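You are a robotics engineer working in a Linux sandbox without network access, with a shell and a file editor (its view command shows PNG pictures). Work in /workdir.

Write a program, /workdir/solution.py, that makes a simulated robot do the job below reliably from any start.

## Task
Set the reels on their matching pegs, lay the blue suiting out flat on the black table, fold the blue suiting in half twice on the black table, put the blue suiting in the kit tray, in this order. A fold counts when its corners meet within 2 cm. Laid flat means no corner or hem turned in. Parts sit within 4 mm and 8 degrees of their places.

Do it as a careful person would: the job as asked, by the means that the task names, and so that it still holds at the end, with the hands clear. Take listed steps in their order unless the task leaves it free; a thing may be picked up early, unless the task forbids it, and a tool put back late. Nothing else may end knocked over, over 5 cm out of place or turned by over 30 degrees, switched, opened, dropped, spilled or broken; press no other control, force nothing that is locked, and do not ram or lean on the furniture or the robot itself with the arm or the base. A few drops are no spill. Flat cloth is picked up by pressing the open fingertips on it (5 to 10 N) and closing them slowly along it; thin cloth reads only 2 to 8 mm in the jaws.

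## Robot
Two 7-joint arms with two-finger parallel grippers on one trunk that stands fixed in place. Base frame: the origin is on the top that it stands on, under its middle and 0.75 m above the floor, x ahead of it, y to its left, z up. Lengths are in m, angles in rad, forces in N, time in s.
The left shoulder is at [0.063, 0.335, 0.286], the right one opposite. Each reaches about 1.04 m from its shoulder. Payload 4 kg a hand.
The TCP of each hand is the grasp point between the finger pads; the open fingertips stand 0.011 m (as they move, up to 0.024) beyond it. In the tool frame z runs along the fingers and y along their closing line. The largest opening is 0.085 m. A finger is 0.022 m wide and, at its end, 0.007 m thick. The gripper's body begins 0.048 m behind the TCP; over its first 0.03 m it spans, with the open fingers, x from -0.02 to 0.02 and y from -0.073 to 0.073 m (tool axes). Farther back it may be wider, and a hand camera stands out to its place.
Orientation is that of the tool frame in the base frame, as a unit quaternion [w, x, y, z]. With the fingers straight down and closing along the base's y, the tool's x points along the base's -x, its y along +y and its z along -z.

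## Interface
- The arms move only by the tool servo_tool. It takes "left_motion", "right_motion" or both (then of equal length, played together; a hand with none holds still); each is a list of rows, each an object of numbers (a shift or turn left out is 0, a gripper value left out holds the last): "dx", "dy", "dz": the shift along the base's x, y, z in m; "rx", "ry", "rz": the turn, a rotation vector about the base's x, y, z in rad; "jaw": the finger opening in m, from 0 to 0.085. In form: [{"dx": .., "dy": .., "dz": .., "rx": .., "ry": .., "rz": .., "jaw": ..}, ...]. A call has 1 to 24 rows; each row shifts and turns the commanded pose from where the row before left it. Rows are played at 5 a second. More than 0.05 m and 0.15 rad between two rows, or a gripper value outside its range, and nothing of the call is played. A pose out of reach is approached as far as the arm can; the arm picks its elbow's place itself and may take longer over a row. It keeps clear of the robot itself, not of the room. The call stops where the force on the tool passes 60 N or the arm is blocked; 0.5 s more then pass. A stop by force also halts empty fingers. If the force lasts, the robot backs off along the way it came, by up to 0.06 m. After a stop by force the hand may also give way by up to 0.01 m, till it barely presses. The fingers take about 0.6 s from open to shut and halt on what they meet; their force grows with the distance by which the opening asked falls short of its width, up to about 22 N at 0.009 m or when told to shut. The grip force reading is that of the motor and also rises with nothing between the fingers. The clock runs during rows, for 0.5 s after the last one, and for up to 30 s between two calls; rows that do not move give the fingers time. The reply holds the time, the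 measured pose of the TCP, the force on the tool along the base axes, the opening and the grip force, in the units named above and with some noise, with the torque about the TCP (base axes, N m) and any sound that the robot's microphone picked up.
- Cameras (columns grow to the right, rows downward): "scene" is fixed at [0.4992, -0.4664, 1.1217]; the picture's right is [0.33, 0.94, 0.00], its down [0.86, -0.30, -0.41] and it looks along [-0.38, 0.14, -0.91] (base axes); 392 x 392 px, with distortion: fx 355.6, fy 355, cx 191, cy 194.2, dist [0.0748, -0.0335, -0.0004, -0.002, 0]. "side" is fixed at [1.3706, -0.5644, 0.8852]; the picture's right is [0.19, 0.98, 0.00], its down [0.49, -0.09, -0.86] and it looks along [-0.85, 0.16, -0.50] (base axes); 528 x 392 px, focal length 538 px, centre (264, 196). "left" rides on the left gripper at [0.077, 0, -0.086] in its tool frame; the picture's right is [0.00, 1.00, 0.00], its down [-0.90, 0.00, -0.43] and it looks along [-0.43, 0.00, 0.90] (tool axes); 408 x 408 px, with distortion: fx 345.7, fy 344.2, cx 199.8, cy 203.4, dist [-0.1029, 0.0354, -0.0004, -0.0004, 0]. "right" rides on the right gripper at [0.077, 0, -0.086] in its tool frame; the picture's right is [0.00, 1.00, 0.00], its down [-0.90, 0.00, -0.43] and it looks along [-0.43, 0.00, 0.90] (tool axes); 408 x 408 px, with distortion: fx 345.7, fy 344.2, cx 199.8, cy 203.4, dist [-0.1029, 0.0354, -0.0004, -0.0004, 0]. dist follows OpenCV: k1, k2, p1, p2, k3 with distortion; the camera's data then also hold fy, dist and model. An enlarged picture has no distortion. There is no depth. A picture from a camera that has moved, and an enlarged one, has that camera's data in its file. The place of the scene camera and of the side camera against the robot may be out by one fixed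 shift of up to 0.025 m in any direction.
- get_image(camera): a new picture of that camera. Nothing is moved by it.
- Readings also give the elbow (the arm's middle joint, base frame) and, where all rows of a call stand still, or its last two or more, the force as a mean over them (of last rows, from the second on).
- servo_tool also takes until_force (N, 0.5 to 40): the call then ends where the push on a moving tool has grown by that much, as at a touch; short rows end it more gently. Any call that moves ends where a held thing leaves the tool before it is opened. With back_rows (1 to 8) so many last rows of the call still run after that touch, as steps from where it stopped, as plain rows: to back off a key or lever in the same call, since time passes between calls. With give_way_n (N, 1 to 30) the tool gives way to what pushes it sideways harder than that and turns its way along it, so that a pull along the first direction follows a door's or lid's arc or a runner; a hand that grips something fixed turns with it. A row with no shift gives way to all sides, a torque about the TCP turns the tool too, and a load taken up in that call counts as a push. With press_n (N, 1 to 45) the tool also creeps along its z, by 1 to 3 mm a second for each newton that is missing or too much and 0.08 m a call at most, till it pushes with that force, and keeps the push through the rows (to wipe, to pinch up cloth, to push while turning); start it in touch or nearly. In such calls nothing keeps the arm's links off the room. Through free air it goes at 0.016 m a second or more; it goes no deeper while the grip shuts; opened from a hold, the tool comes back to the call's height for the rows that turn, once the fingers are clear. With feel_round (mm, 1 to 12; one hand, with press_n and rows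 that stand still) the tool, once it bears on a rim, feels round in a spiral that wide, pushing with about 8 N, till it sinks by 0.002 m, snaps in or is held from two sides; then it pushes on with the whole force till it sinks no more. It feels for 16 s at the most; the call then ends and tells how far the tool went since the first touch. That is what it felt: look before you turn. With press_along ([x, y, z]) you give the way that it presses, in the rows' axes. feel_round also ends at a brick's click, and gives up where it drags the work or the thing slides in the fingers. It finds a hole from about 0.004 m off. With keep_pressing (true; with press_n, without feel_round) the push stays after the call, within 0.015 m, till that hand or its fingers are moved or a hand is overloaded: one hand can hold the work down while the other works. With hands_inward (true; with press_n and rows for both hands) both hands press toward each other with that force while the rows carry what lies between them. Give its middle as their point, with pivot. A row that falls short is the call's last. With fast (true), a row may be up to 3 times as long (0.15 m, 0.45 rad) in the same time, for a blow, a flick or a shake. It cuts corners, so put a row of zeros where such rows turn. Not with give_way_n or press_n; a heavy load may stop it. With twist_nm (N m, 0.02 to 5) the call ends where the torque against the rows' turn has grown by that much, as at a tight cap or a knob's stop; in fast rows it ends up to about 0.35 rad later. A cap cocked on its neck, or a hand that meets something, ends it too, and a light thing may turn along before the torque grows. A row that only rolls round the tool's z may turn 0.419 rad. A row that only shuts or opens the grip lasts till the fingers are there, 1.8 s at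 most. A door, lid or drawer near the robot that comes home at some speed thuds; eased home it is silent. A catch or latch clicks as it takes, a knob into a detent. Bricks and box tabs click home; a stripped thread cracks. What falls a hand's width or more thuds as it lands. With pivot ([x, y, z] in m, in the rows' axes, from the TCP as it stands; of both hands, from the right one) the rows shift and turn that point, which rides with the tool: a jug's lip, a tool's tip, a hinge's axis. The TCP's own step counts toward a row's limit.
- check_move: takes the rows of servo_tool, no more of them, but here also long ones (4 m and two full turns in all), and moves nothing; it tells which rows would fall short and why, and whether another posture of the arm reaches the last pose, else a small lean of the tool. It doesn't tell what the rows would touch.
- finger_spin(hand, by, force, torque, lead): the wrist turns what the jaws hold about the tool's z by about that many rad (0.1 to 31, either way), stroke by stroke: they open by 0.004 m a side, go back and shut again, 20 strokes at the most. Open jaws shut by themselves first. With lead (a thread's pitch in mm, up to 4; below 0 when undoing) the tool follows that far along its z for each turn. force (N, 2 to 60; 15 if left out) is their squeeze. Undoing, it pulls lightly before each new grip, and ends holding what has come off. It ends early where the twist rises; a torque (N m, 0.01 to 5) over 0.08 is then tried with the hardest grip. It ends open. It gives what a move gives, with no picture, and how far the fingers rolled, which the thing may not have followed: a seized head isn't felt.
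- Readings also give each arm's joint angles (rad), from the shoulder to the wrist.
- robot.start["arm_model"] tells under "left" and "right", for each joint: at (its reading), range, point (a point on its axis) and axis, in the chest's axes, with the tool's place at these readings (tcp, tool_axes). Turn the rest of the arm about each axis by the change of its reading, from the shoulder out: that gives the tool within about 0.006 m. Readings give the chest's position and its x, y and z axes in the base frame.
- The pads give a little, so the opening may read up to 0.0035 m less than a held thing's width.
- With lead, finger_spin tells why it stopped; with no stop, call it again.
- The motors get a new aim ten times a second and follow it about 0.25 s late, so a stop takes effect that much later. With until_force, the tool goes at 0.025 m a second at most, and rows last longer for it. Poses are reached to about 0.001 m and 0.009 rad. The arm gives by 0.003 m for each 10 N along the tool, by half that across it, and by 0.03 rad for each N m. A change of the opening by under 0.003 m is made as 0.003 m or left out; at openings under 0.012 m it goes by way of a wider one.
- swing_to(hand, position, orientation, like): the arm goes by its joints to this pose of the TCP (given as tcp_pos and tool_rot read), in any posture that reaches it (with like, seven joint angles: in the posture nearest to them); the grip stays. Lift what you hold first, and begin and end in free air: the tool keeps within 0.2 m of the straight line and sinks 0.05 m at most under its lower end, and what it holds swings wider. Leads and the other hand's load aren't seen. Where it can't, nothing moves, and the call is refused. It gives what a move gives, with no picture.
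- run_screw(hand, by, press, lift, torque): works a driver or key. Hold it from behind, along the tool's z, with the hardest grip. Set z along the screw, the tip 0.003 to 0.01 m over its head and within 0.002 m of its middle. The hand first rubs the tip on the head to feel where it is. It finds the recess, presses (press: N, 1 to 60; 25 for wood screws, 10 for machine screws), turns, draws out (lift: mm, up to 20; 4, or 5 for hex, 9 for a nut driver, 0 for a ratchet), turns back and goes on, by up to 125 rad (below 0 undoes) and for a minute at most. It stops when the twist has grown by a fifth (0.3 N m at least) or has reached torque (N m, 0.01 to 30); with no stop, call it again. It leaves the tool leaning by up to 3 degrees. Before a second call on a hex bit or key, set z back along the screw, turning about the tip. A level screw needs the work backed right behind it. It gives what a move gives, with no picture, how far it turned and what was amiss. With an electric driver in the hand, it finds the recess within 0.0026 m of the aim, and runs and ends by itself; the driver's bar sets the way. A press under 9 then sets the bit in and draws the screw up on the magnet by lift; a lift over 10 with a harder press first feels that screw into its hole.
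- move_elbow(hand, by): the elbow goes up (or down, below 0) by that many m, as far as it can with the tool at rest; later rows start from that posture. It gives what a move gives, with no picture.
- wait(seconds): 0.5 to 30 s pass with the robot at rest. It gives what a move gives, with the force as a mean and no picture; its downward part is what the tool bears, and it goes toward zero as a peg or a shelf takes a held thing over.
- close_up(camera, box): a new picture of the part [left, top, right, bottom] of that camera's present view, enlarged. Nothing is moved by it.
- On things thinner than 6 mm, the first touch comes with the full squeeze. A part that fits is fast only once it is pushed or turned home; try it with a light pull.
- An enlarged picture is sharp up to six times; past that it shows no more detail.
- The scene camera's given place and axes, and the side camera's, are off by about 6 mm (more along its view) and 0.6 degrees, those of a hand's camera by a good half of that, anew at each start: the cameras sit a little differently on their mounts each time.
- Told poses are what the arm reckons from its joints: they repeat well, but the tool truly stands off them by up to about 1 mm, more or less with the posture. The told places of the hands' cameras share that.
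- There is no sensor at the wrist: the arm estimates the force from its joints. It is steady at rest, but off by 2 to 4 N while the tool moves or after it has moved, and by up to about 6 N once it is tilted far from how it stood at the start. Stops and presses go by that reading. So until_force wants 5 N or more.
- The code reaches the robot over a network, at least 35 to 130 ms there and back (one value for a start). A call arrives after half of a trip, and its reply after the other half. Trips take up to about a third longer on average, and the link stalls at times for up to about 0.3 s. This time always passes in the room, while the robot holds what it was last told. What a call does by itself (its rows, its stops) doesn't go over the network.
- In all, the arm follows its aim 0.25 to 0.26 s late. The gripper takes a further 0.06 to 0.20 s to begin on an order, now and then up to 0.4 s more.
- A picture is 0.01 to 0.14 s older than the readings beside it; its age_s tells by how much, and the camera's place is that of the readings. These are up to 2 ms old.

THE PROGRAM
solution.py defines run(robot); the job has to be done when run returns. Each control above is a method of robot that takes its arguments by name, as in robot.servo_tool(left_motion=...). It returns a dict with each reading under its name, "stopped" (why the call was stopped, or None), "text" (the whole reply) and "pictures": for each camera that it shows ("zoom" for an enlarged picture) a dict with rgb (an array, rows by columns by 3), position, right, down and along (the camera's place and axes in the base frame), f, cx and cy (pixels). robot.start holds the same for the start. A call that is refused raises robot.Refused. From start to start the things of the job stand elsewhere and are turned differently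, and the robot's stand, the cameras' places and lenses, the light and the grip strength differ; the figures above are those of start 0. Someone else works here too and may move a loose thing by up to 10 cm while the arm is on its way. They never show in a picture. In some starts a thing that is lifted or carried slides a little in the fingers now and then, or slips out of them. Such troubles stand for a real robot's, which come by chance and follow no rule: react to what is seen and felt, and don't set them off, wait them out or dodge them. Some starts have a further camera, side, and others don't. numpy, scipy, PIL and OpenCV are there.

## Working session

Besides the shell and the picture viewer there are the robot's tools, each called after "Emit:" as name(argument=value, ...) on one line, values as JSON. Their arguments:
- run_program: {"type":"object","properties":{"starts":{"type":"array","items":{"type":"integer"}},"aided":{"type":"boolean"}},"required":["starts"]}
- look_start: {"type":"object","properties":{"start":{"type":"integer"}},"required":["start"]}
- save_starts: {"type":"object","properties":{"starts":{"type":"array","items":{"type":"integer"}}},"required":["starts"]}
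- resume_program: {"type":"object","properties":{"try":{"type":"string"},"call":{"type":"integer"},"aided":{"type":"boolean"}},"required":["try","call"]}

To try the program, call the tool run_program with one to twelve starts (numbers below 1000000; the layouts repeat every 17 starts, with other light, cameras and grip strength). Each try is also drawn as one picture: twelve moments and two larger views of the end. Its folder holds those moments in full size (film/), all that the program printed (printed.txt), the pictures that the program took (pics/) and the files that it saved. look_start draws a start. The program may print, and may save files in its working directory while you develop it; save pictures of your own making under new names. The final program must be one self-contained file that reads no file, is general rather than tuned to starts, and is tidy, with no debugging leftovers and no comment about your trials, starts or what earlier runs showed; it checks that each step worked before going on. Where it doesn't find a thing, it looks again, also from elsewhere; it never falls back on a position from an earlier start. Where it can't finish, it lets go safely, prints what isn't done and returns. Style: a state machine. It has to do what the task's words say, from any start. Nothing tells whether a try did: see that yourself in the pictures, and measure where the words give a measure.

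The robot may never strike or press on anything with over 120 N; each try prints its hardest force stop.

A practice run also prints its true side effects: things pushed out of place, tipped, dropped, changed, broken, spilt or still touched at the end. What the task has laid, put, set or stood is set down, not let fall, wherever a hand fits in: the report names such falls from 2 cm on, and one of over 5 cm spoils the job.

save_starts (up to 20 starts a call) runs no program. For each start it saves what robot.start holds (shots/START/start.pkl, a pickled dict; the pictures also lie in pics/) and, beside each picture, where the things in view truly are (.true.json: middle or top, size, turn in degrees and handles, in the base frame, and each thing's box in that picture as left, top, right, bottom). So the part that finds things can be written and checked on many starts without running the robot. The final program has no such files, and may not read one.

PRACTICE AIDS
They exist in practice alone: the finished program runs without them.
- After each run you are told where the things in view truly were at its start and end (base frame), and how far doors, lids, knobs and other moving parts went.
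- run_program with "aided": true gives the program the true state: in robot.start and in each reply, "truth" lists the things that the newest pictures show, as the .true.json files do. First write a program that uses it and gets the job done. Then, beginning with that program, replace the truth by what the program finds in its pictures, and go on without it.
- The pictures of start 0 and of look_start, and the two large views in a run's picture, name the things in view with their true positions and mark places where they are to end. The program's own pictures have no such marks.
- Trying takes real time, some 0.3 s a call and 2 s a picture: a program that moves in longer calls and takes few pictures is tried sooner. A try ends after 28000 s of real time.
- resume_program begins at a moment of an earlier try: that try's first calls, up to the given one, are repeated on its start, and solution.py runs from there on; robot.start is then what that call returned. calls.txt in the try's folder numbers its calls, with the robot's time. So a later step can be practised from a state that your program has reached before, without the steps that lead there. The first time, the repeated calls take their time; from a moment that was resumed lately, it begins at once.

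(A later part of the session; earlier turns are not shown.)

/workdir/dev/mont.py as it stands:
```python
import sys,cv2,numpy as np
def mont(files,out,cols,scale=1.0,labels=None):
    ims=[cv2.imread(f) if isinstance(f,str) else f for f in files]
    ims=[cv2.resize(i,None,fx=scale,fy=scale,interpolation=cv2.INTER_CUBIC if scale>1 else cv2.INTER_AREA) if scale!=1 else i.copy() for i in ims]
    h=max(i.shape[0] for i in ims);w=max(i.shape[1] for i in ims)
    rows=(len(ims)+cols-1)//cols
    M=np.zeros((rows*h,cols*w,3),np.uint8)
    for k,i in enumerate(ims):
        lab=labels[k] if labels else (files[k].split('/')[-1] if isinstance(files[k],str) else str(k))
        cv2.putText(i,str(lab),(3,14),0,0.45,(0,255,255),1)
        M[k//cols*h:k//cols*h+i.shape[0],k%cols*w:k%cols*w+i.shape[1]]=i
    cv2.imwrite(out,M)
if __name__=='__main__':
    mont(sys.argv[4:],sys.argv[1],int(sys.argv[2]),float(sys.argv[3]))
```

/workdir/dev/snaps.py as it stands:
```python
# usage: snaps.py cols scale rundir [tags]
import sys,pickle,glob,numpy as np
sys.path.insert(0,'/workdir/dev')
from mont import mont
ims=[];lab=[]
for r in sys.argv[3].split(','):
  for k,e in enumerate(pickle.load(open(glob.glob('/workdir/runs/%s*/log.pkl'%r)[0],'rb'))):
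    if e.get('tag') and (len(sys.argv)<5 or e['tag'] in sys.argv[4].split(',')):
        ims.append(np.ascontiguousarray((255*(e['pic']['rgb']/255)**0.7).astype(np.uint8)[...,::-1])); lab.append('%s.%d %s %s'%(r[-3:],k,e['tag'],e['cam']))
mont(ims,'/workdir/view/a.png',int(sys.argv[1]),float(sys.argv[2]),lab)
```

Emit:
resume_program(try="050_start305", call=68, aided=true)

```text
start 305: the program ran to its end; ended at 173 s after 17 calls; force stops 0; side effects: none; picture: runs/051_start305/film.png
truly, at the start (base frame, m): kit tray middle [0.234, -0.107, 0.02], turned 1.0 degrees; cream thread reel middle [0.286, -0.176, 0.031], turned 1.0 degrees; teal thread reel middle [0.18, -0.17, 0.031], turned 1.0 degrees; orange thread reel middle [0.192, -0.088, 0.031], turned 1.0 degrees; purple thread reel middle [0.29, -0.094, 0.031], turned 1.0 degrees; blue suiting middle [0.037, -0.708, 0.012], its own corners [[-0.043, -0.736, 0.0], [-0.028, -0.631, 0.0], [0.005, -0.647, 0.034], [0.156, -0.796, 0.0]], 35% lying open; black table top [-0.057, -0.129, 0.0], turned 90.0 degrees; kit tray top [0.235, -0.137, 0.005], turned 1.0 degrees
truly, at the end (base frame, m): kit tray middle [0.234, -0.107, 0.02], turned 1.0 degrees; cream thread reel middle [0.286, -0.176, 0.031], turned 1.0 degrees; teal thread reel middle [0.18, -0.17, 0.031], turned 1.0 degrees; orange thread reel middle [0.192, -0.088, 0.031], turned 1.0 degrees; purple thread reel middle [0.29, -0.094, 0.031], turned 1.0 degrees; blue suiting middle [0.205, -0.521, 0.002], its own corners [[0.059, -0.591, 0.001], [0.059, -0.592, 0.0], [0.356, -0.59, 0.0], [0.353, -0.582, 0.001]], 51% lying open; black table top [-0.057, -0.129, 0.0], turned 90.0 degrees; kit tray top [0.235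, -0.137, 0.005], turned 1.0 degrees
```

```bash
cd /workdir; cat runs/051*/log.txt; python dev/snaps.py 4 1.0 051
```

```text
   T [[369, -709, 1], [369, -709, 0], [371, -416, 0], [363, -419, 1]] 0.013 [-0.3, 0.3, 7.3] [0.14, 0.11, 0.13] 0.0857 [0.298, -0.691, 0.016, 1.57, 0.441, -0.002] 160.7
   T [[251, -731, 3], [252, -731, 0], [395, -470, 0], [386, -469, 1]] 0.014 [3.8, -0.6, 10.1] [-0.04, -0.04, -0.07] 0.086 [0.2, -0.68, 0.015, 1.047, 0.443, -0.012] 163.1
   T [[137, -689, 2], [138, -690, 0], [392, -535, 0], [385, -530, 1]] 0.014 [1.8, -2.0, 6.3] [-0.06, -0.2, -0.13] 0.086 [0.118, -0.619, 0.015, 0.527, 0.437, -0.01] 165.5
   T [[58, -591, 3], [58, -591, 0], [356, -590, 0], [353, -582, 1]] 0.013 [0.9, 1.6, 7.3] [0.38, 0.25, -0.12] 0.086 [0.076, -0.524, 0.015, 0.007, 0.438, 0.006] 168.2
   T [[59, -591, 1], [59, -592, 0], [356, -590, 0], [353, -582, 1]] 0.013 [0.5, 0.3, -2.7] [-0.01, 0.29, -0.16] 0.0851 [0.077, -0.525, 0.08, 0.006, 0.438, 0.01] 170.2
look 6 open 0.51 top 0.013 [[59, -591, 1], [59, -592, 0], [356, -590, 0], [353, -582, 1]]
[0.293, 0.144, 0.296, 0.14]
```

View /workdir/view/a.png

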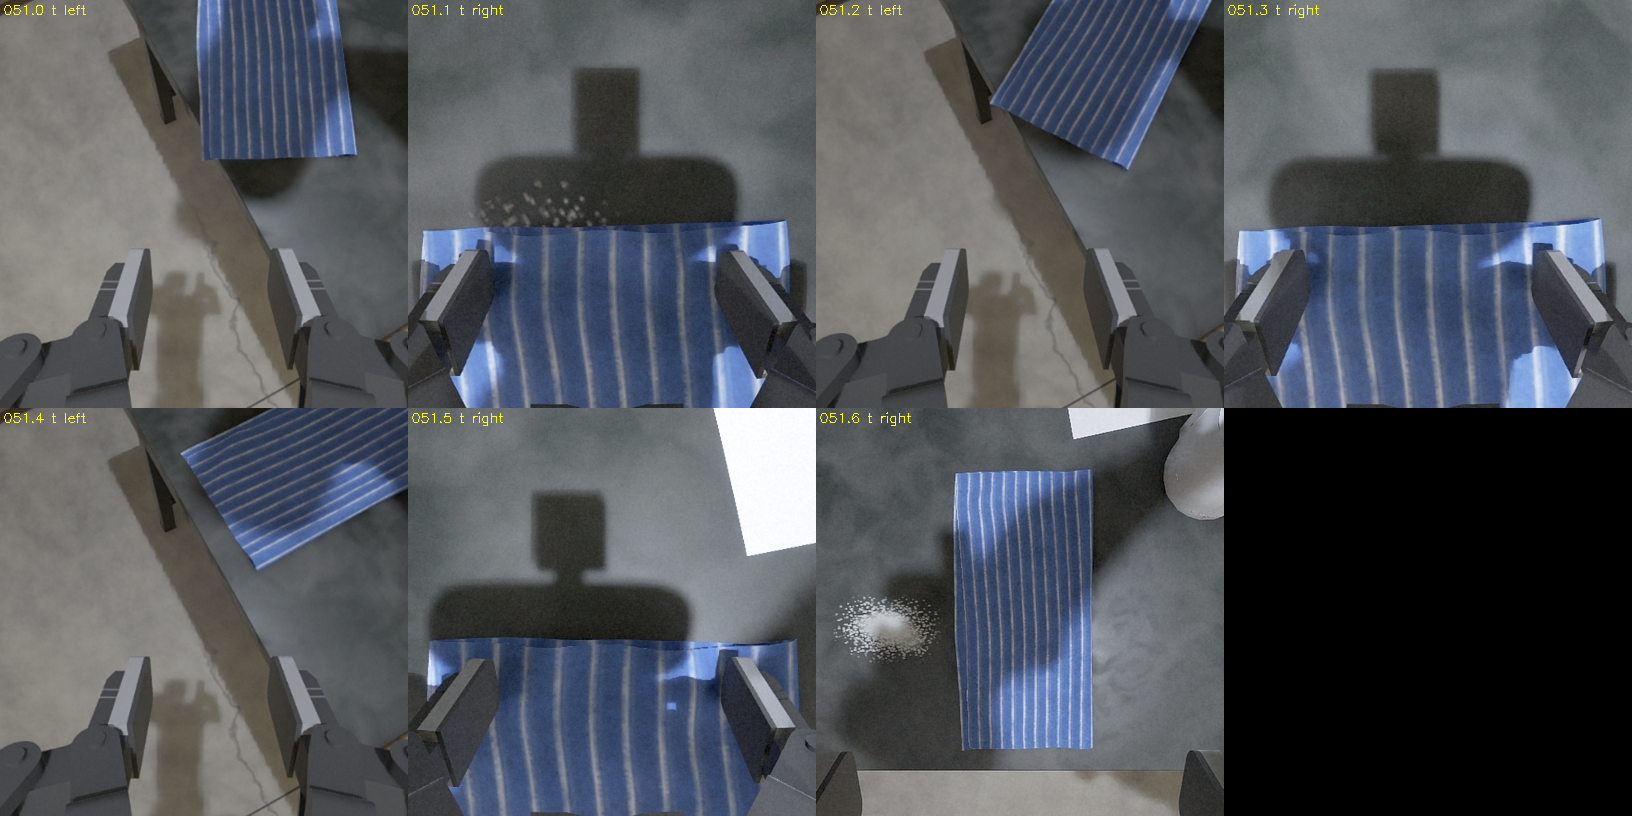

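```bash
cd /workdir && wc -l src/*.py && cat src/10_head.py src/20_geometry.py src/30_rig.py
```

```text
   17 src/10_head.py
  117 src/20_geometry.py
  210 src/30_rig.py
  171 src/40_cloth_vision.py
  218 src/50_tray_vision.py
  145 src/60_reels.py
  241 src/70_flat.py
  182 src/80_fold.py
   52 src/85_stow.py
   54 src/90_job.py
 1407 total
"""Reels onto their pegs; the blue suiting laid flat, folded twice and put in the kit tray.

The job is a state machine (class Job). Every state starts from a fresh look, so a slip or a
thing that was moved only sends it back to the state that deals with what is seen then.
"""
import math
from collections import Counter
from contextlib import suppress

import cv2
import numpy as np
from scipy import ndimage
from scipy.optimize import least_squares, linear_sum_assignment
from scipy.spatial.transform import Rotation

deg = math.radians


# ---------------------------------------------------------------- geometry and cameras

FINGERS_DOWN = np.diag([-1.0, 1.0, -1.0])
UP = np.array([0, 0, 0.06, 0, 0, 0])  # added to a pose, takes the fingers clear of the work


def unit(v):
    return np.asarray(v, float) / max(np.linalg.norm(v), 1e-9)


def heading(angle):
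    return np.array([math.cos(angle), math.sin(angle)])


def bearing(v):
    return math.atan2(v[1], v[0])


def left_of(v):
    return np.array([-v[1], v[0]])


def nearest_turn(angle, to, period=2 * math.pi):
    """The angle, give or take whole periods, that lies nearest to another."""
    return to + (angle - to + period / 2) % period - period / 2


def ramp(x, zero, one):
    return np.clip((x - zero) / (one - zero), 0.0, 1.0)


def pose(xy, z, yaw, tilt=0.0, roll=0.0):
    """A hand pose. The jaws close across yaw, tilt leans the wrist toward yaw, and roll leans it
    toward the right of yaw."""
    return np.array([xy[0], xy[1], z, yaw, tilt, roll], float)


def tool_axes(p):
    return Rotation.from_euler("ZYX", p[3:]).as_matrix() @ FINGERS_DOWN


def project(picture, points):
    """Pixels at which a picture shows points of the base frame."""
    d = np.asarray(points, float) - picture["position"]
    depth = np.maximum(d @ picture["along"], 1e-3)
    x, y = d @ picture["right"] / depth, d @ picture["down"] / depth
    if picture.get("dist") is not None:
        k1, k2, p1, p2, k3 = picture["dist"]
        r2 = np.minimum(x * x + y * y, 1.0)
        k = 1 + r2 * (k1 + r2 * (k2 + r2 * k3))
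        x, y = x * k + 2 * p1 * x * y + p2 * (r2 + 2 * x * x), y * k + p1 * (r2 + 2 * y * y) + 2 * p2 * x * y
    return np.stack([picture["f"] * x + picture["cx"], picture.get("fy", picture["f"]) * y + picture["cy"]], -1)


def on_level(picture, pixels, z):
    """Where the sight lines of pixels meet the level z."""
    pixels = np.asarray(pixels, float)
    camera = np.array([[picture["f"], 0, picture["cx"]], [0, picture.get("fy", picture["f"]), picture["cy"]], [0, 0, 1]])
    dist = np.array(picture["dist"] if picture.get("dist") is not None else [0.0] * 5, float)
    flat = cv2.undistortPoints(pixels.reshape(-1, 1, 2), camera, dist).reshape(pixels.shape)
    rays = flat[..., :1] * picture["right"] + flat[..., 1:] * picture["down"] + picture["along"]
    origin = np.asarray(picture["position"], float)
    return origin[:2] + rays[..., :2] * (z - origin[2]) / rays[..., 2:]


def remounted(picture, mount):
    """A picture with its camera shifted and turned, in its own axes, by these six numbers."""
    axes = np.array([picture["right"], picture["down"], picture["along"]], float).T
    right, down, along = (axes @ Rotation.from_rotvec(mount[3:]).as_matrix()).T
    return {**picture, "position": picture["position"] + axes @ mount[:3], "right": right, "down": down, "along": along}


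class TopView:
    """A picture redrawn on a level plane: rows run along x, columns along y."""

    def __init__(self, picture, centre, size, z=0.0, step=0.001):
        self.picture, self.step, self.origin = picture, step, np.asarray(centre, float)[:2] - size / 2
        ticks = np.arange(int(size / step)) * step
        self.x, self.y = np.meshgrid(self.origin[0] + ticks, self.origin[1] + ticks, indexing="ij")
        u, v = np.moveaxis(project(picture, np.dstack([self.x, self.y, np.full_like(self.x, z)])), -1, 0).astype(np.float32)
        rgb = np.asarray(picture["rgb"], np.float32)
        self.seen = (u >= 0) & (v >= 0) & (u <= rgb.shape[1] - 1) & (v <= rgb.shape[0] - 1)
        self.rgb = cv2.remap(rgb, u, v, cv2.INTER_LINEAR, borderMode=cv2.BORDER_REPLICATE)

    def points(self, cells):
        return self.origin + np.asarray(cells, float) * self.step

    def sample(self, field, points):
        cells = (np.asarray(points, float) - self.origin) / self.step
        return ndimage.map_coordinates(field, np.moveaxis(cells, -1, 0), order=1, mode="nearest")


def blur(image, sigma):
    return cv2.GaussianBlur(np.asarray(image, np.float32), (0, 0), sigma)


def disc(radius):
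    return cv2.getStructuringElement(cv2.MORPH_ELLIPSE, (2 * radius + 1, 2 * radius + 1))


def closed(mask, radius):
    return cv2.morphologyEx(mask.astype(np.uint8), cv2.MORPH_CLOSE, disc(radius)) > 0


def opened(mask, radius):
    return cv2.morphologyEx(mask.astype(np.uint8), cv2.MORPH_OPEN, disc(radius)) > 0


def grown(mask, radius):
    return cv2.dilate(mask.astype(np.uint8), disc(radius)) > 0


def largest(mask):
    labels, count = ndimage.label(mask)
    return labels == 1 + np.argmax(np.bincount(labels.ravel())[1:]) if count else mask


# ---------------------------------------------------------------- the robot

HANDS = ("left", "right")
HAND_CAMERA = np.array([0.077, 0.0, -0.086])  # in the tool frame
CAMERA_SQUINT = 0.444  # between a hand camera's view and its fingers
HAND_LENGTH = 0.307  # wrist to TCP
ARM_LENGTH = 0.72  # shoulder to wrist
PIN_FORCE = 8.0
ONE_PLY = 0.001  # the least opening that tells of cloth in the jaws


class Trouble(Exception):
    """A step didn't go as planned; the job lets go and looks again."""


class Rig:
    """Moves by absolute poses, and pictures of places."""

    def __init__(self, robot):
        self.robot, self.now = robot, dict(robot.start)
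        chest, axes = np.array(self.now["chest position"]), np.array(self.now["chest axes"])
        self.shoulder = {h: chest + np.array(self.now["arm_model"][h]["point"][1]) @ axes for h in HANDS}
        self.base = {h: (chest + np.array(self.now["arm_model"][h]["point"][0]) @ axes)[:2] for h in HANDS}
        self.yaw = {h: self.easy_yaw(h, self.now[h + "_tcp_pos"]) for h in HANDS}
        self.lens, self.mount = {}, {h: np.zeros(6) for h in HANDS}

    def call(self, tool, **arguments):
        try:
            reply = getattr(self.robot, tool)(**arguments)
        except self.robot.Refused as refusal:
            raise Trouble(f"{tool} was refused: {refusal}") from None
        self.now.update(reply)
        return reply

    def gap(self, hand):
        return self.now[hand + "_finger_gap"]

    def pose(self, hand):
        w, x, y, z = self.now[hand + "_tool_rot"]
        yaw, tilt, roll = Rotation.from_matrix(Rotation.from_quat([x, y, z, w]).as_matrix() @ FINGERS_DOWN).as_euler("ZYX")
        self.yaw[hand] = nearest_turn(yaw, self.yaw[hand])
        return np.array([*self.now[hand + "_tcp_pos"], self.yaw[hand], tilt, roll])

    def easy_yaw(self, hand, xy):
        """The yaw at which the wrist is in the middle of its range."""
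        return bearing(np.asarray(xy[:2]) - self.base[hand]) + math.pi

    def play(self, rows, **options):
        """Plays {hand: rows}. Tells whether a touch that was asked for ended it."""
        for k in range(0, max(map(len, rows.values())), 24):
            stopped = self.call("servo_tool", **{h + "_motion": r[k:k + 24] for h, r in rows.items()}, **options)["stopped"]
            for hand in rows:
                self.pose(hand)
            if stopped and "until_force" in options and "left the tool" not in stopped:
                return True
            if stopped:
                raise Trouble(stopped)
        return False

    def rows(self, ways, step, turn, jaw):
        """Rows that take the hands together through {hand: poses}, with one opening or one for each pose."""
        rows, last = {h: [] for h in ways}, [self.pose(h) for h in ways]
        for k, targets in enumerate(zip(*ways.values())):
            grip = {} if jaw is None else {"jaw": float(jaw[k] if np.ndim(jaw) else jaw)}
            n = max(max(np.linalg.norm((b - a)[:3]) / step, np.abs(b - a)[3:].sum() / turn) for a, b in zip(last, targets))
            for hand, track in zip(ways, np.linspace(last, targets, max(1, math.ceil(n)) + 1, axis=1)):
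                for a, b in zip(track, track[1:]):
                    spin = Rotation.from_matrix(tool_axes(b) @ tool_axes(a).T).as_rotvec()
                    rows[hand].append(dict(zip(("dx", "dy", "dz", "rx", "ry", "rz"), map(float, [*(b - a)[:3], *spin])), **grip))
            last = targets
        return rows

    def move(self, ways, step=0.048, jaw=None, strict=True, **options):
        """Takes the hands through {hand: poses}. A hand that was under load ends a little off, so it gets a second go."""
        for _ in range(2):
            touched = self.play(self.rows(ways, step, 0.145, jaw), **options)
            misses = {h: self.pose(h) - way[-1] for h, way in ways.items()}
            ways = {h: ways[h][-1:] for h, miss in misses.items() if np.linalg.norm(miss[:3]) > 0.008 or np.abs(miss[3:]).max() > 0.08}
            if touched or not strict or not ways:
                return touched
            jaw = None
            say('  SHORT', {h: r3(misses[h]) for h in ways}, 'of', [r3(w[0]) for w in ways.values()], *[r3(self.now[k + '_joint angles'], 1) for k in HANDS], [self.now[h + '_ft_force'] for h in ways], self.now['time'])
        raise Trouble(f"the {' and '.join(ways)} hand fell short of its pose")

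    def swing(self, hand, target, like):
        """Takes a hand to a pose by its joints, in the posture nearest to some angles."""
        x, y, z, w = map(float, Rotation.from_matrix(tool_axes(target)).as_quat())
        stopped = self.call("swing_to", hand=hand, position=target[:3].tolist(), orientation=[w, x, y, z], like=like)["stopped"]
        self.yaw[hand] = target[3]
        if stopped:
            raise Trouble(stopped)

    def reaches(self, ways, jaw=None):
        rows = self.rows(ways, 0.5, 1.2, jaw)
        return "every row is in reach" in self.call("check_move", **{h + "_motion": r for h, r in rows.items()})["text"]

    def trim(self, hand, target):
        """Takes out the millimetre that a move may leave."""
        miss = target[:3] - self.pose(hand)[:3]
        if np.linalg.norm(miss) > 0.0005:
            self.shift([hand], miss)

    def route(self, hand, target, height):
        """Poses that lead up to a height, round the arm's own base, and down to the target."""
        start = self.pose(hand)
        a, b = start[:2] - self.base[hand], target[:2] - self.base[hand]
        way = [np.r_[start[:2], max(start[2], height), start[3:]], np.r_[target[:2], max(target[2], height), target[3:]]]
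        way = list(np.linspace(*way, 4))
        for p, s in zip(way, np.linspace(0, 1, 4)):
            radius = np.linalg.norm(a) * (1 - s) + np.linalg.norm(b) * s
            p[:2] = self.base[hand] + radius * heading(bearing(a) * (1 - s) + bearing(b) * s)
        return way + [target]

    def travel(self, targets, height=0.09, **options):
        self.move({h: self.route(h, t, height) for h, t in targets.items()}, **options)

    def shift(self, hands, by, rows=1, jaw=None, **options):
        row = dict(zip(("dx", "dy", "dz"), (float(v) / rows for v in by)), **({} if jaw is None else {"jaw": float(jaw)}))
        return self.play({h: [row] * rows for h in hands}, **options)

    def rise(self, hands, z):
        """Lifts hands that are to hold nothing, whatever leaves the fingers on the way."""
        for _ in range(4):
            low = {h: [np.r_[self.pose(h)[:2], z, self.pose(h)[3:]]] for h in hands if self.pose(h)[2] < z - 0.01}
            if low:
                with suppress(Trouble):
                    self.move(low, step=0.03, strict=False)

    def untwist(self, hand):
        """Over many moves an arm winds itself round its upper arm, which takes it toward its limits."""
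        q = self.now[hand + "_joint angles"]
        if abs(q[2]) > 1.3 or abs(math.sin(q[1]) * math.sin(q[2])) > 0.35:
            with suppress(Trouble):
                self.call("swing_to", hand=hand, position=self.now[hand + "_tcp_pos"], orientation=self.now[hand + "_tool_rot"],
                          like=[q[0] - q[2], q[1], 0.0, q[3], 0.0, q[5], q[6]])
            say('  untwist', hand, r3(q, 2), r3(self.now[hand + "_joint angles"], 2))

    def camera_pose(self, xy, height, yaw):
        """The hand pose that puts its camera over a place, looking nearly straight down."""
        p = pose(xy, height, yaw, 0.3)
        p[:3] -= tool_axes(p) @ HAND_CAMERA
        return p

    def picture(self, camera):
        self.lens[camera] = self.call("get_image", camera=camera)["pictures"][camera]
        return remounted(self.lens[camera], self.mount.get(camera, np.zeros(6)))

    def close_up(self, hand, point, size):
        """An enlarged picture of a square of that size around a point."""
        lens = self.lens.get(hand) or self.robot.start.get("pictures", {}).get(hand) or self.picture(hand)
        p = self.pose(hand)
        axes = tool_axes(p)
        s, c = math.sin(CAMERA_SQUINT), math.cos(CAMERA_SQUINT)
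        lens = {**lens, "position": p[:3] + axes @ HAND_CAMERA, "right": axes[:, 1], "down": axes @ [-c, 0, -s], "along": axes @ [-s, 0, c]}
        side = min(lens["rgb"].shape[:2])
        half = min(side / 2, 0.5 * size * lens["f"] / ((np.asarray(point) - lens["position"]) @ lens["along"]))
        u, v = np.clip(project(lens, point), half, side - half)
        box = [int(u - half), int(v - half), int(u + half), int(v + half)]
        return remounted(self.call("close_up", camera=hand, box=box)["pictures"]["zoom"], self.mount[hand])

    def pinch(self, targets, opening, creep=(0.0, 0.0), force=7.0):
        """Presses the open fingertips on the table at {hand: pose}, closes them slowly while the
        hand creeps on by that much, and lifts a little. Tells the openings that are left."""
        n = math.ceil(opening / 0.0048)
        rows = [{"jaw": float(j), "dx": float(creep[0] / n), "dy": float(creep[1] / n), "rz": 0.001 * (-1) ** k}
                for k, j in enumerate(np.linspace(opening, 0, n + 1)[1:])]
        empty = list(targets)
        for force in (force, 10.0):
            level = {h: np.r_[targets[h][:2], touch_height(targets[h][4]) - 0.003, targets[h][3:]] for h in empty}
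            self.travel(level, height=0.075, jaw=opening)
            press = {"press_n": force, "press_along": [0, 0, -1]}
            self.play({h: [{"jaw": opening}] * 3 for h in empty}, **press)
            self.play({h: rows + [{"rz": 0.001}] for h in empty}, **press)
            self.shift(empty, [0, 0, 0.014], rows=2)
            empty = [h for h in targets if self.gap(h) < ONE_PLY]
            if not empty:
                return [self.gap(h) for h in targets]
            say('  missed', empty)
        raise Trouble("the pinch took no cloth")

    def let_go(self, hands, away):
        """Opens low over the table, and leaves the way the cloth was laid."""
        dx, dy = (float(v) for v in away)
        rows = [{"jaw": 0.028}, {"dx": dx, "dy": dy, "dz": 0.004}, {"dx": dx, "dy": dy, "dz": 0.02}, {"dz": 0.045}]
        self.play({h: rows for h in hands})

    def pin(self, targets, jaw=0.0, force=PIN_FORCE):
        """Presses the fingertips on the table at {hand: pose}."""
        touch = {h: np.r_[p[:2], touch_height(p[4], jaw), p[3:]] for h, p in targets.items()}
        self.travel({h: p + [0, 0, 0.016, 0, 0, 0] for h, p in touch.items()}, height=0.075, jaw=jaw)
        self.move({h: [p] for h, p in touch.items()}, step=0.006)
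        self.play({h: [{"jaw": jaw}] * 2 for h in touch}, press_n=force, press_along=[0, 0, -1])

    def slide(self, shifts, turn=0.0, force=PIN_FORCE):
        """Draws pinned cloth over the table by {hand: shift}, turning it about one fixed point."""
        n = max(2, *(math.ceil(np.linalg.norm(by) / 0.012) for by in shifts.values()), math.ceil(abs(turn) / 0.08))
        arc = np.exp(1j * turn * np.arange(n) / n)
        rows = {h: [{"dx": d.real, "dy": d.imag, "rz": float(turn / n)} for d in (complex(*by) * arc / arc.sum()).tolist()] for h, by in shifts.items()}
        self.play(rows, press_n=force, press_along=[0, 0, -1])


def finger_reach(jaw):
    """How far the fingertips stand beyond the TCP. They draw back as they open."""
    return 0.0245 - 0.0135 * (jaw / 0.085) ** 3


def touch_height(tilt, jaw=0.0):
    """The TCP's height when the fingertips touch the table."""
    return finger_reach(jaw) * math.cos(tilt) + 0.011 * abs(math.sin(tilt))
```

```bash
cd /workdir && cat src/80_fold.py src/85_stow.py
```

```text
# ---------------------------------------------------------------- folding

FOLDED = 0.146  # what a side measures when it is folded in half
OVERHANG = 0.024  # a hem is drawn this far over the table's edge, so that the jaws get it by its faces
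BITE = 0.019  # how far in from such a hem the pads reach
HEM_LINE = -0.42  # the y of the cloth's left side at that time
FROM_CORNER = 0.02
INWARD = {"left": -1, "right": 1}  # along y, from each hand's corner
SLANT = {"left": (deg(64), deg(19)), "right": (deg(27), deg(18))}  # the wrist's bearing and rise from the hem
HEM_POSTURE = {"left": [0.85, 1.1, 0.0, 1.0, -1.5, 0.8, 1.1], "right": [-0.3, 0.9, 0.0, 1.4, 0.6, 1.5, -1.2]}

# Stations of a hand: how far out its lower pad is, how high, by how many degrees it is raised, and the opening.
UNDER_HEM = [(0.032, 0.03, 20, 0.05), (0.03, -0.028, 0, 0.05), (0.004, -0.028, 0, 0.05)]
SCOOP = [(0.004, -0.022, 0, 0.045), (0.004, -0.016, 0, 0.039), (0.004, -0.011, 0, 0.033), (0.005, -0.006, 0, 0.027),
         (0.006, -0.003, 0, 0.021), (0.006, -0.001, 0, 0.014), (0.006, 0.0, 0, 0.007), *[(0.006, 0.0, 0, 0.0)] * 3]


def squared_up(corners):
    """A quad's corners, anticlockwise from the rear one on the right."""
    return np.roll(corners, -np.argmin(corners.sum(1)), axis=0)


def hem_pose(hand, tip, raised, jaw=0.0, turn=0.0):
    """The pose with one jaw over the other and the lower pad's inmost corner at tip. It is raised about the hem."""
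    swing, rise = SLANT[hand]
    axes = Rotation.from_euler("yz", [-raised, turn]).as_matrix() @ tool_axes(pose((0, 0), 0, swing + math.pi / 2, 0, math.pi / 2 - rise))
    yaw, tilt, roll = Rotation.from_matrix(axes @ FINGERS_DOWN).as_euler("ZYX")
    return np.r_[tip + axes @ [0.011, jaw / 2, -finger_reach(jaw)], nearest_turn(yaw, deg(120)), tilt, roll]



class FoldStates:
    """A fold: both hands take the front hem, let the cloth hang, draw it back onto the table till only
    the other hem stands over the edge, look where that lies, and bring their own hem down on it."""

    def follow(self, places, stations, step=0.025, turn=0.0):
        """Takes the hands through stations, which are reckoned from {hand: place}."""
        stations = [(*station, 0.0)[:4] for station in stations]
        ways = {h: [hem_pose(h, np.r_[xy + out * heading(turn), z], deg(raised), jaw, turn) for out, z, raised, jaw in stations] for h, xy in places.items()}
        self.rig.move(ways, step, jaw=[station[3] for station in stations])

    def gauge_camera(self):
        """A second look, from the far side, tells how the right camera sits on its hand."""
        rig = self.rig
        other = self.view_cloth(self.cloth_at, 0.46, deg(175))
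        if other is None or np.linalg.norm(other.centre - self.cloth.centre) > 0.025:
            return self.judge_spread
        sightings = [[(c.view.picture, np.r_[corner, 0.0]) for corner in squared_up(c.sharp_corners())] for c in (self.cloth, other)]
        mount = fit_mount(list(zip(*sightings)))
        rig.mount["right"] = rig.mount["right"] + mount
        self.corners = np.mean([[on_level(remounted(p, mount), project(p, c), 0.0) for p, c in s] for s in sightings], axis=0)
        self.table.fronts.clear()
        for cloth in (self.cloth, other):
            self.table.note(TopView(remounted(cloth.view.picture, mount), cloth.centre, 0.52))
        truth('flat', self.corners); say('  edge', r3(self.table.fronts, 4), rig.now['time'])
        return self.push_out

    def push_out(self):
        """Both hands pin the front corners and draw them out over the table's edge."""
        rig, front = self.rig, dict(zip(HANDS, self.corners[[2, 1]]))
        width, along = np.linalg.norm(front["left"] - front["right"]), unit(front["left"] - front["right"])
        self.hem = {"left": np.array([self.table.edge + OVERHANG, HEM_LINE]), "right": np.array([self.table.edge + OVERHANG, HEM_LINE - width])}
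        spots = {h: front[h] + 0.02 * INWARD[h] * along + 0.045 * left_of(along) for h in HANDS}
        goals = {h: self.hem[h] + [-0.045, 0.02 * INWARD[h]] for h in HANDS}
        leans = {"left": deg(31), "right": deg(-10)}
        rig.pin({h: pose(spots[h], 0, bearing(along), leans[h]) for h in HANDS}, force=6.0)
        rig.slide({h: goals[h] - spots[h] for h in HANDS}, deg(90) - bearing(along), force=6.0)
        rig.rise(HANDS, 0.13)
        truth('pushed')
        return self.take_hem

    def see_hem(self, out):
        """{hand: where it sees its corner} of a hem that lies about that far out over the table's edge."""
        self.follow(self.places, [(out - 0.044, 0.042, 42)], 0.02)
        self.rig.tag = 'hem'
        corners = {h: hem_corner(self.rig.picture(h), [self.table.edge + out, self.hem[h][1]], -INWARD[h]) for h in self.places}
        self.rig.tag = ''
        say('  hem', {h: None if c is None else r3(c * 1000, 0) for h, c in corners.items()})
        if any(corner is None for corner in corners.values()):
            raise Trouble("no corner shows at the table's edge")
        return corners

    def clamp_hem(self, inset):
        """Scoops up the overhanging hem and shuts the jaws on it, that far from its corners."""
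        rig, edge = self.rig, self.table.edge
        self.places = {h: np.array([edge, corner[1] + INWARD[h] * FROM_CORNER]) for h, corner in self.hem.items()}
        for hand, place in self.places.items():
            rig.swing(hand, hem_pose(hand, np.r_[place, 0.12], deg(35)), HEM_POSTURE[hand])
        self.hem = self.see_hem(OVERHANG)
        if max(abs(corner[0] - edge - 0.022) for corner in self.hem.values()) > 0.007:
            raise Trouble("the hem doesn't stand over the edge as it should")
        self.places = {h: np.array([edge, corner[1] + INWARD[h] * inset]) for h, corner in self.hem.items()}
        self.follow(self.places, UNDER_HEM)
        truth('open')
        self.follow(self.places, SCOOP)
        truth('gripped'); say('  gaps', [rig.gap(h) for h in self.hem], [rig.now[h + '_ft_force'] for h in self.hem], rig.now['time'])
        if min(map(rig.gap, self.hem)) < ONE_PLY:
            raise Trouble("the jaws missed the hem")

    def take_hem(self):
        self.clamp_hem(FROM_CORNER)
        return self.double_over

    def double_over(self):
        rig, places = self.rig, self.places
        self.follow(places, [(0.008, 0.03, 12), (-0.04, 0.15, 28), (-0.03, 0.29, 28), (0.035, 0.29, 28)], 0.035)
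        truth('hang')
        self.follow(places, [(0.035, 0.18, 28), (-0.055, 0.17, 28)])
        height = 0.142
        for _ in range(3):
            self.follow(places, [(-0.192, height, 28), (-0.142, 0.135, 28)], 0.018)
            truth('back')
            below = self.see_hem(-0.002)
            truth('look')
            self.follow(places, [(-0.12, 0.115, 28)])
            excess = max(corner[0] for corner in below.values()) - self.table.edge
            if excess < 0.009:
                break
            height += excess
        aside = np.mean([below[h][1] - self.hem[h][1] for h in HANDS])
        above = {h: np.array([below[h][0] - BITE, places[h][1] + aside]) for h in HANDS}
        self.follow(above, [(-0.1, 0.115, 28), (-0.045, 0.062, 28), (-0.012, 0.028, 26), (0.0, 0.01, 25)], 0.014)
        truth('laid'); say('  aside', r3(aside), rig.now['time'])
        self.follow(above, [(0.0, 0.011, 25, 0.007), *[(0.0, 0.011, 25, 0.015)] * 2, (0.035, 0.016, 25, 0.015), (0.04, 0.06, 25, 0.015)], 0.012)
        truth('left')
        self.cloth_at = np.mean(list(above.values()), axis=0) - [0.055, 0]
        return self.judge_strip if places["left"][1] - places["right"][1] > 0.2 else self.judge_packet

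    def judge_strip(self):
        self.fallback = self.judge_strip
        self.cloth = cloth = self.see_cloth(0.42)
        note('cloth', cloth=cloth)
        self.corners = corners = squared_up(cloth.sharp_corners())
        truth('strip', corners)
        sides, faults = sides_of(corners), shape_faults(cloth, cloth.quad())
        say('  strip', r3(sides), r3(faults), r3(cloth.area / SIDE ** 2))
        widths, lengths = np.sort(sides).reshape(2, 2)
        if np.abs(widths - FOLDED).max() > 0.011 or lengths.min() < 0.28 or max(faults[:2]) > 0.012:
            return self.unfold
        along = corners[1] + corners[2] - corners[0] - corners[3]
        placed = sides[0] > sides[1] and abs(bearing(along)) < deg(12) and np.linalg.norm(corners.mean(0) - self.strip_place()) < 0.03
        return self.push_out if placed else self.turn_strip

    def strip_place(self):
        return np.array([self.table.edge - 0.165, HEM_LINE - 0.076])

    def turn_strip(self):
        """Turns the strip's end to the table's edge. Pinned toward the end that has the longer way, it doesn't buckle."""
        rig, corners = self.rig, self.corners
        along = nearest_turn(bearing(max(corners - np.roll(corners, 1, 0), key=np.linalg.norm)), deg(45), math.pi)
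        self.cloth_at = self.strip_place()
        start, end = corners.mean(0) - 0.06 * heading(along), self.cloth_at - 0.06 * heading(0)
        rig.pin({"right": pose(start, 0, along + math.pi / 2, deg(-16))}, 0.085)
        rig.slide({"right": end - start}, -along)
        rig.rise(["right"], 0.08)
        return self.judge_strip

    def is_packet(self, cloth):
        corners = squared_up(cloth.quad())
        sides, faults = sides_of(corners), shape_faults(cloth, corners)
        truth('packet', corners)
        say('  packet', r3(sides), r3(faults), r3(cloth.area / SIDE ** 2), 't', self.rig.now['time'])
        return np.abs(sides - FOLDED).max() < 0.014 and max(faults[:2]) < 0.013

    def judge_packet(self):
        self.fallback = self.judge_packet
        self.cloth = cloth = self.see_cloth(0.3)
        note('cloth', cloth=cloth)
        if cloth.outline[:, 0].max() > self.table.edge + 0.012:
            return self.draw_in
        if not self.is_packet(cloth):
            return self.unfold
        self.done = 3
        study(self)
        return self.survey_tray

    def unfold(self):
        """A fold whose corners don't meet is opened again."""
        self.done, self.fallback = 1, self.judge_spread
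        return self.pull_open


# ---------------------------------------------------------------- into the tray

LEFT_PARK = pose((0.36, 0.3), 0.24, deg(120))
RIGHT_PARK = pose((0.3, -0.6), 0.25, deg(90))
PACKET_HOLD = 0.068  # from the packet's open corner, along its hems


class StowStates:
    """The right hand takes the packet by its four hems and lays it in the tray."""

    def take_packet(self):
        rig, corners = self.rig, squared_up(self.cloth.quad())
        self.fallback = self.judge_packet
        rig.travel({"left": LEFT_PARK}, height=0.2, strict=False)
        along = unit(corners[2] - corners[1])
        spot = corners[1:3].mean(0) + 0.04 * left_of(along)
        self.hem = {"right": np.array([self.table.edge + OVERHANG, spot[1] - FOLDED / 2])}
        rig.pin({"right": pose(spot, 0, nearest_turn(bearing(along) + math.pi / 2, math.pi, math.pi))}, 0.085)
        rig.slide({"right": [self.table.edge + OVERHANG - 0.04 - spot[0], 0.0]}, deg(90) - bearing(along))
        rig.rise(["right"], 0.13)
        truth('pushed')
        self.clamp_hem(PACKET_HOLD)
        return self.lay_packet

    def lay_packet(self):
        rig, tray, place = self.rig, self.tray, self.places["right"]
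        turn = nearest_turn(bearing(tray.out), 0.0, math.pi / 2)
        bed = {"right": tray.bed + (PACKET_HOLD - FOLDED / 2) * left_of(heading(turn))}
        self.follow(self.places, [(0.006, 0.035, 15), (-0.035, 0.1, 35), (-0.085, 0.15, 45), (-0.095, 0.22, 45)])
        truth('hang')
        self.cloth_at = tray.bed
        self.follow({"right": np.array([place[0], -0.3])}, [(-0.095, 0.22, 45)], 0.035)
        self.follow(bed, [(-0.05, 0.22, 45), (-0.082, 0.17, 45)], 0.03, turn)
        truth('carried')
        self.follow(bed, [(-0.082, 0.14, 45), (-0.05, 0.118, 45), (0.0, 0.078, 42), (0.04, 0.036, 35), (0.056, 0.017, 30)], 0.014, turn)
        truth('laid'); say('  force', rig.now['right_ft_force'])
        self.follow(bed, [(0.056, 0.018, 30, 0.009), *[(0.056, 0.018, 30, 0.018)] * 2, (0.08, 0.03, 30, 0.018), (0.09, 0.09, 30, 0.018)], 0.012, turn)
        truth('left')
        return self.judge_tray

    def judge_tray(self):
        self.cloth = cloth = self.view_cloth(self.tray.bed, 0.34, deg(130))
        truth('tray')
        if cloth is not None:
            note('cloth', cloth=cloth)
            self.is_packet(cloth)
            say('  in tray', r3(self.tray.local(cloth.quad())))
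        study(self)
        self.done = 4
        return None
```

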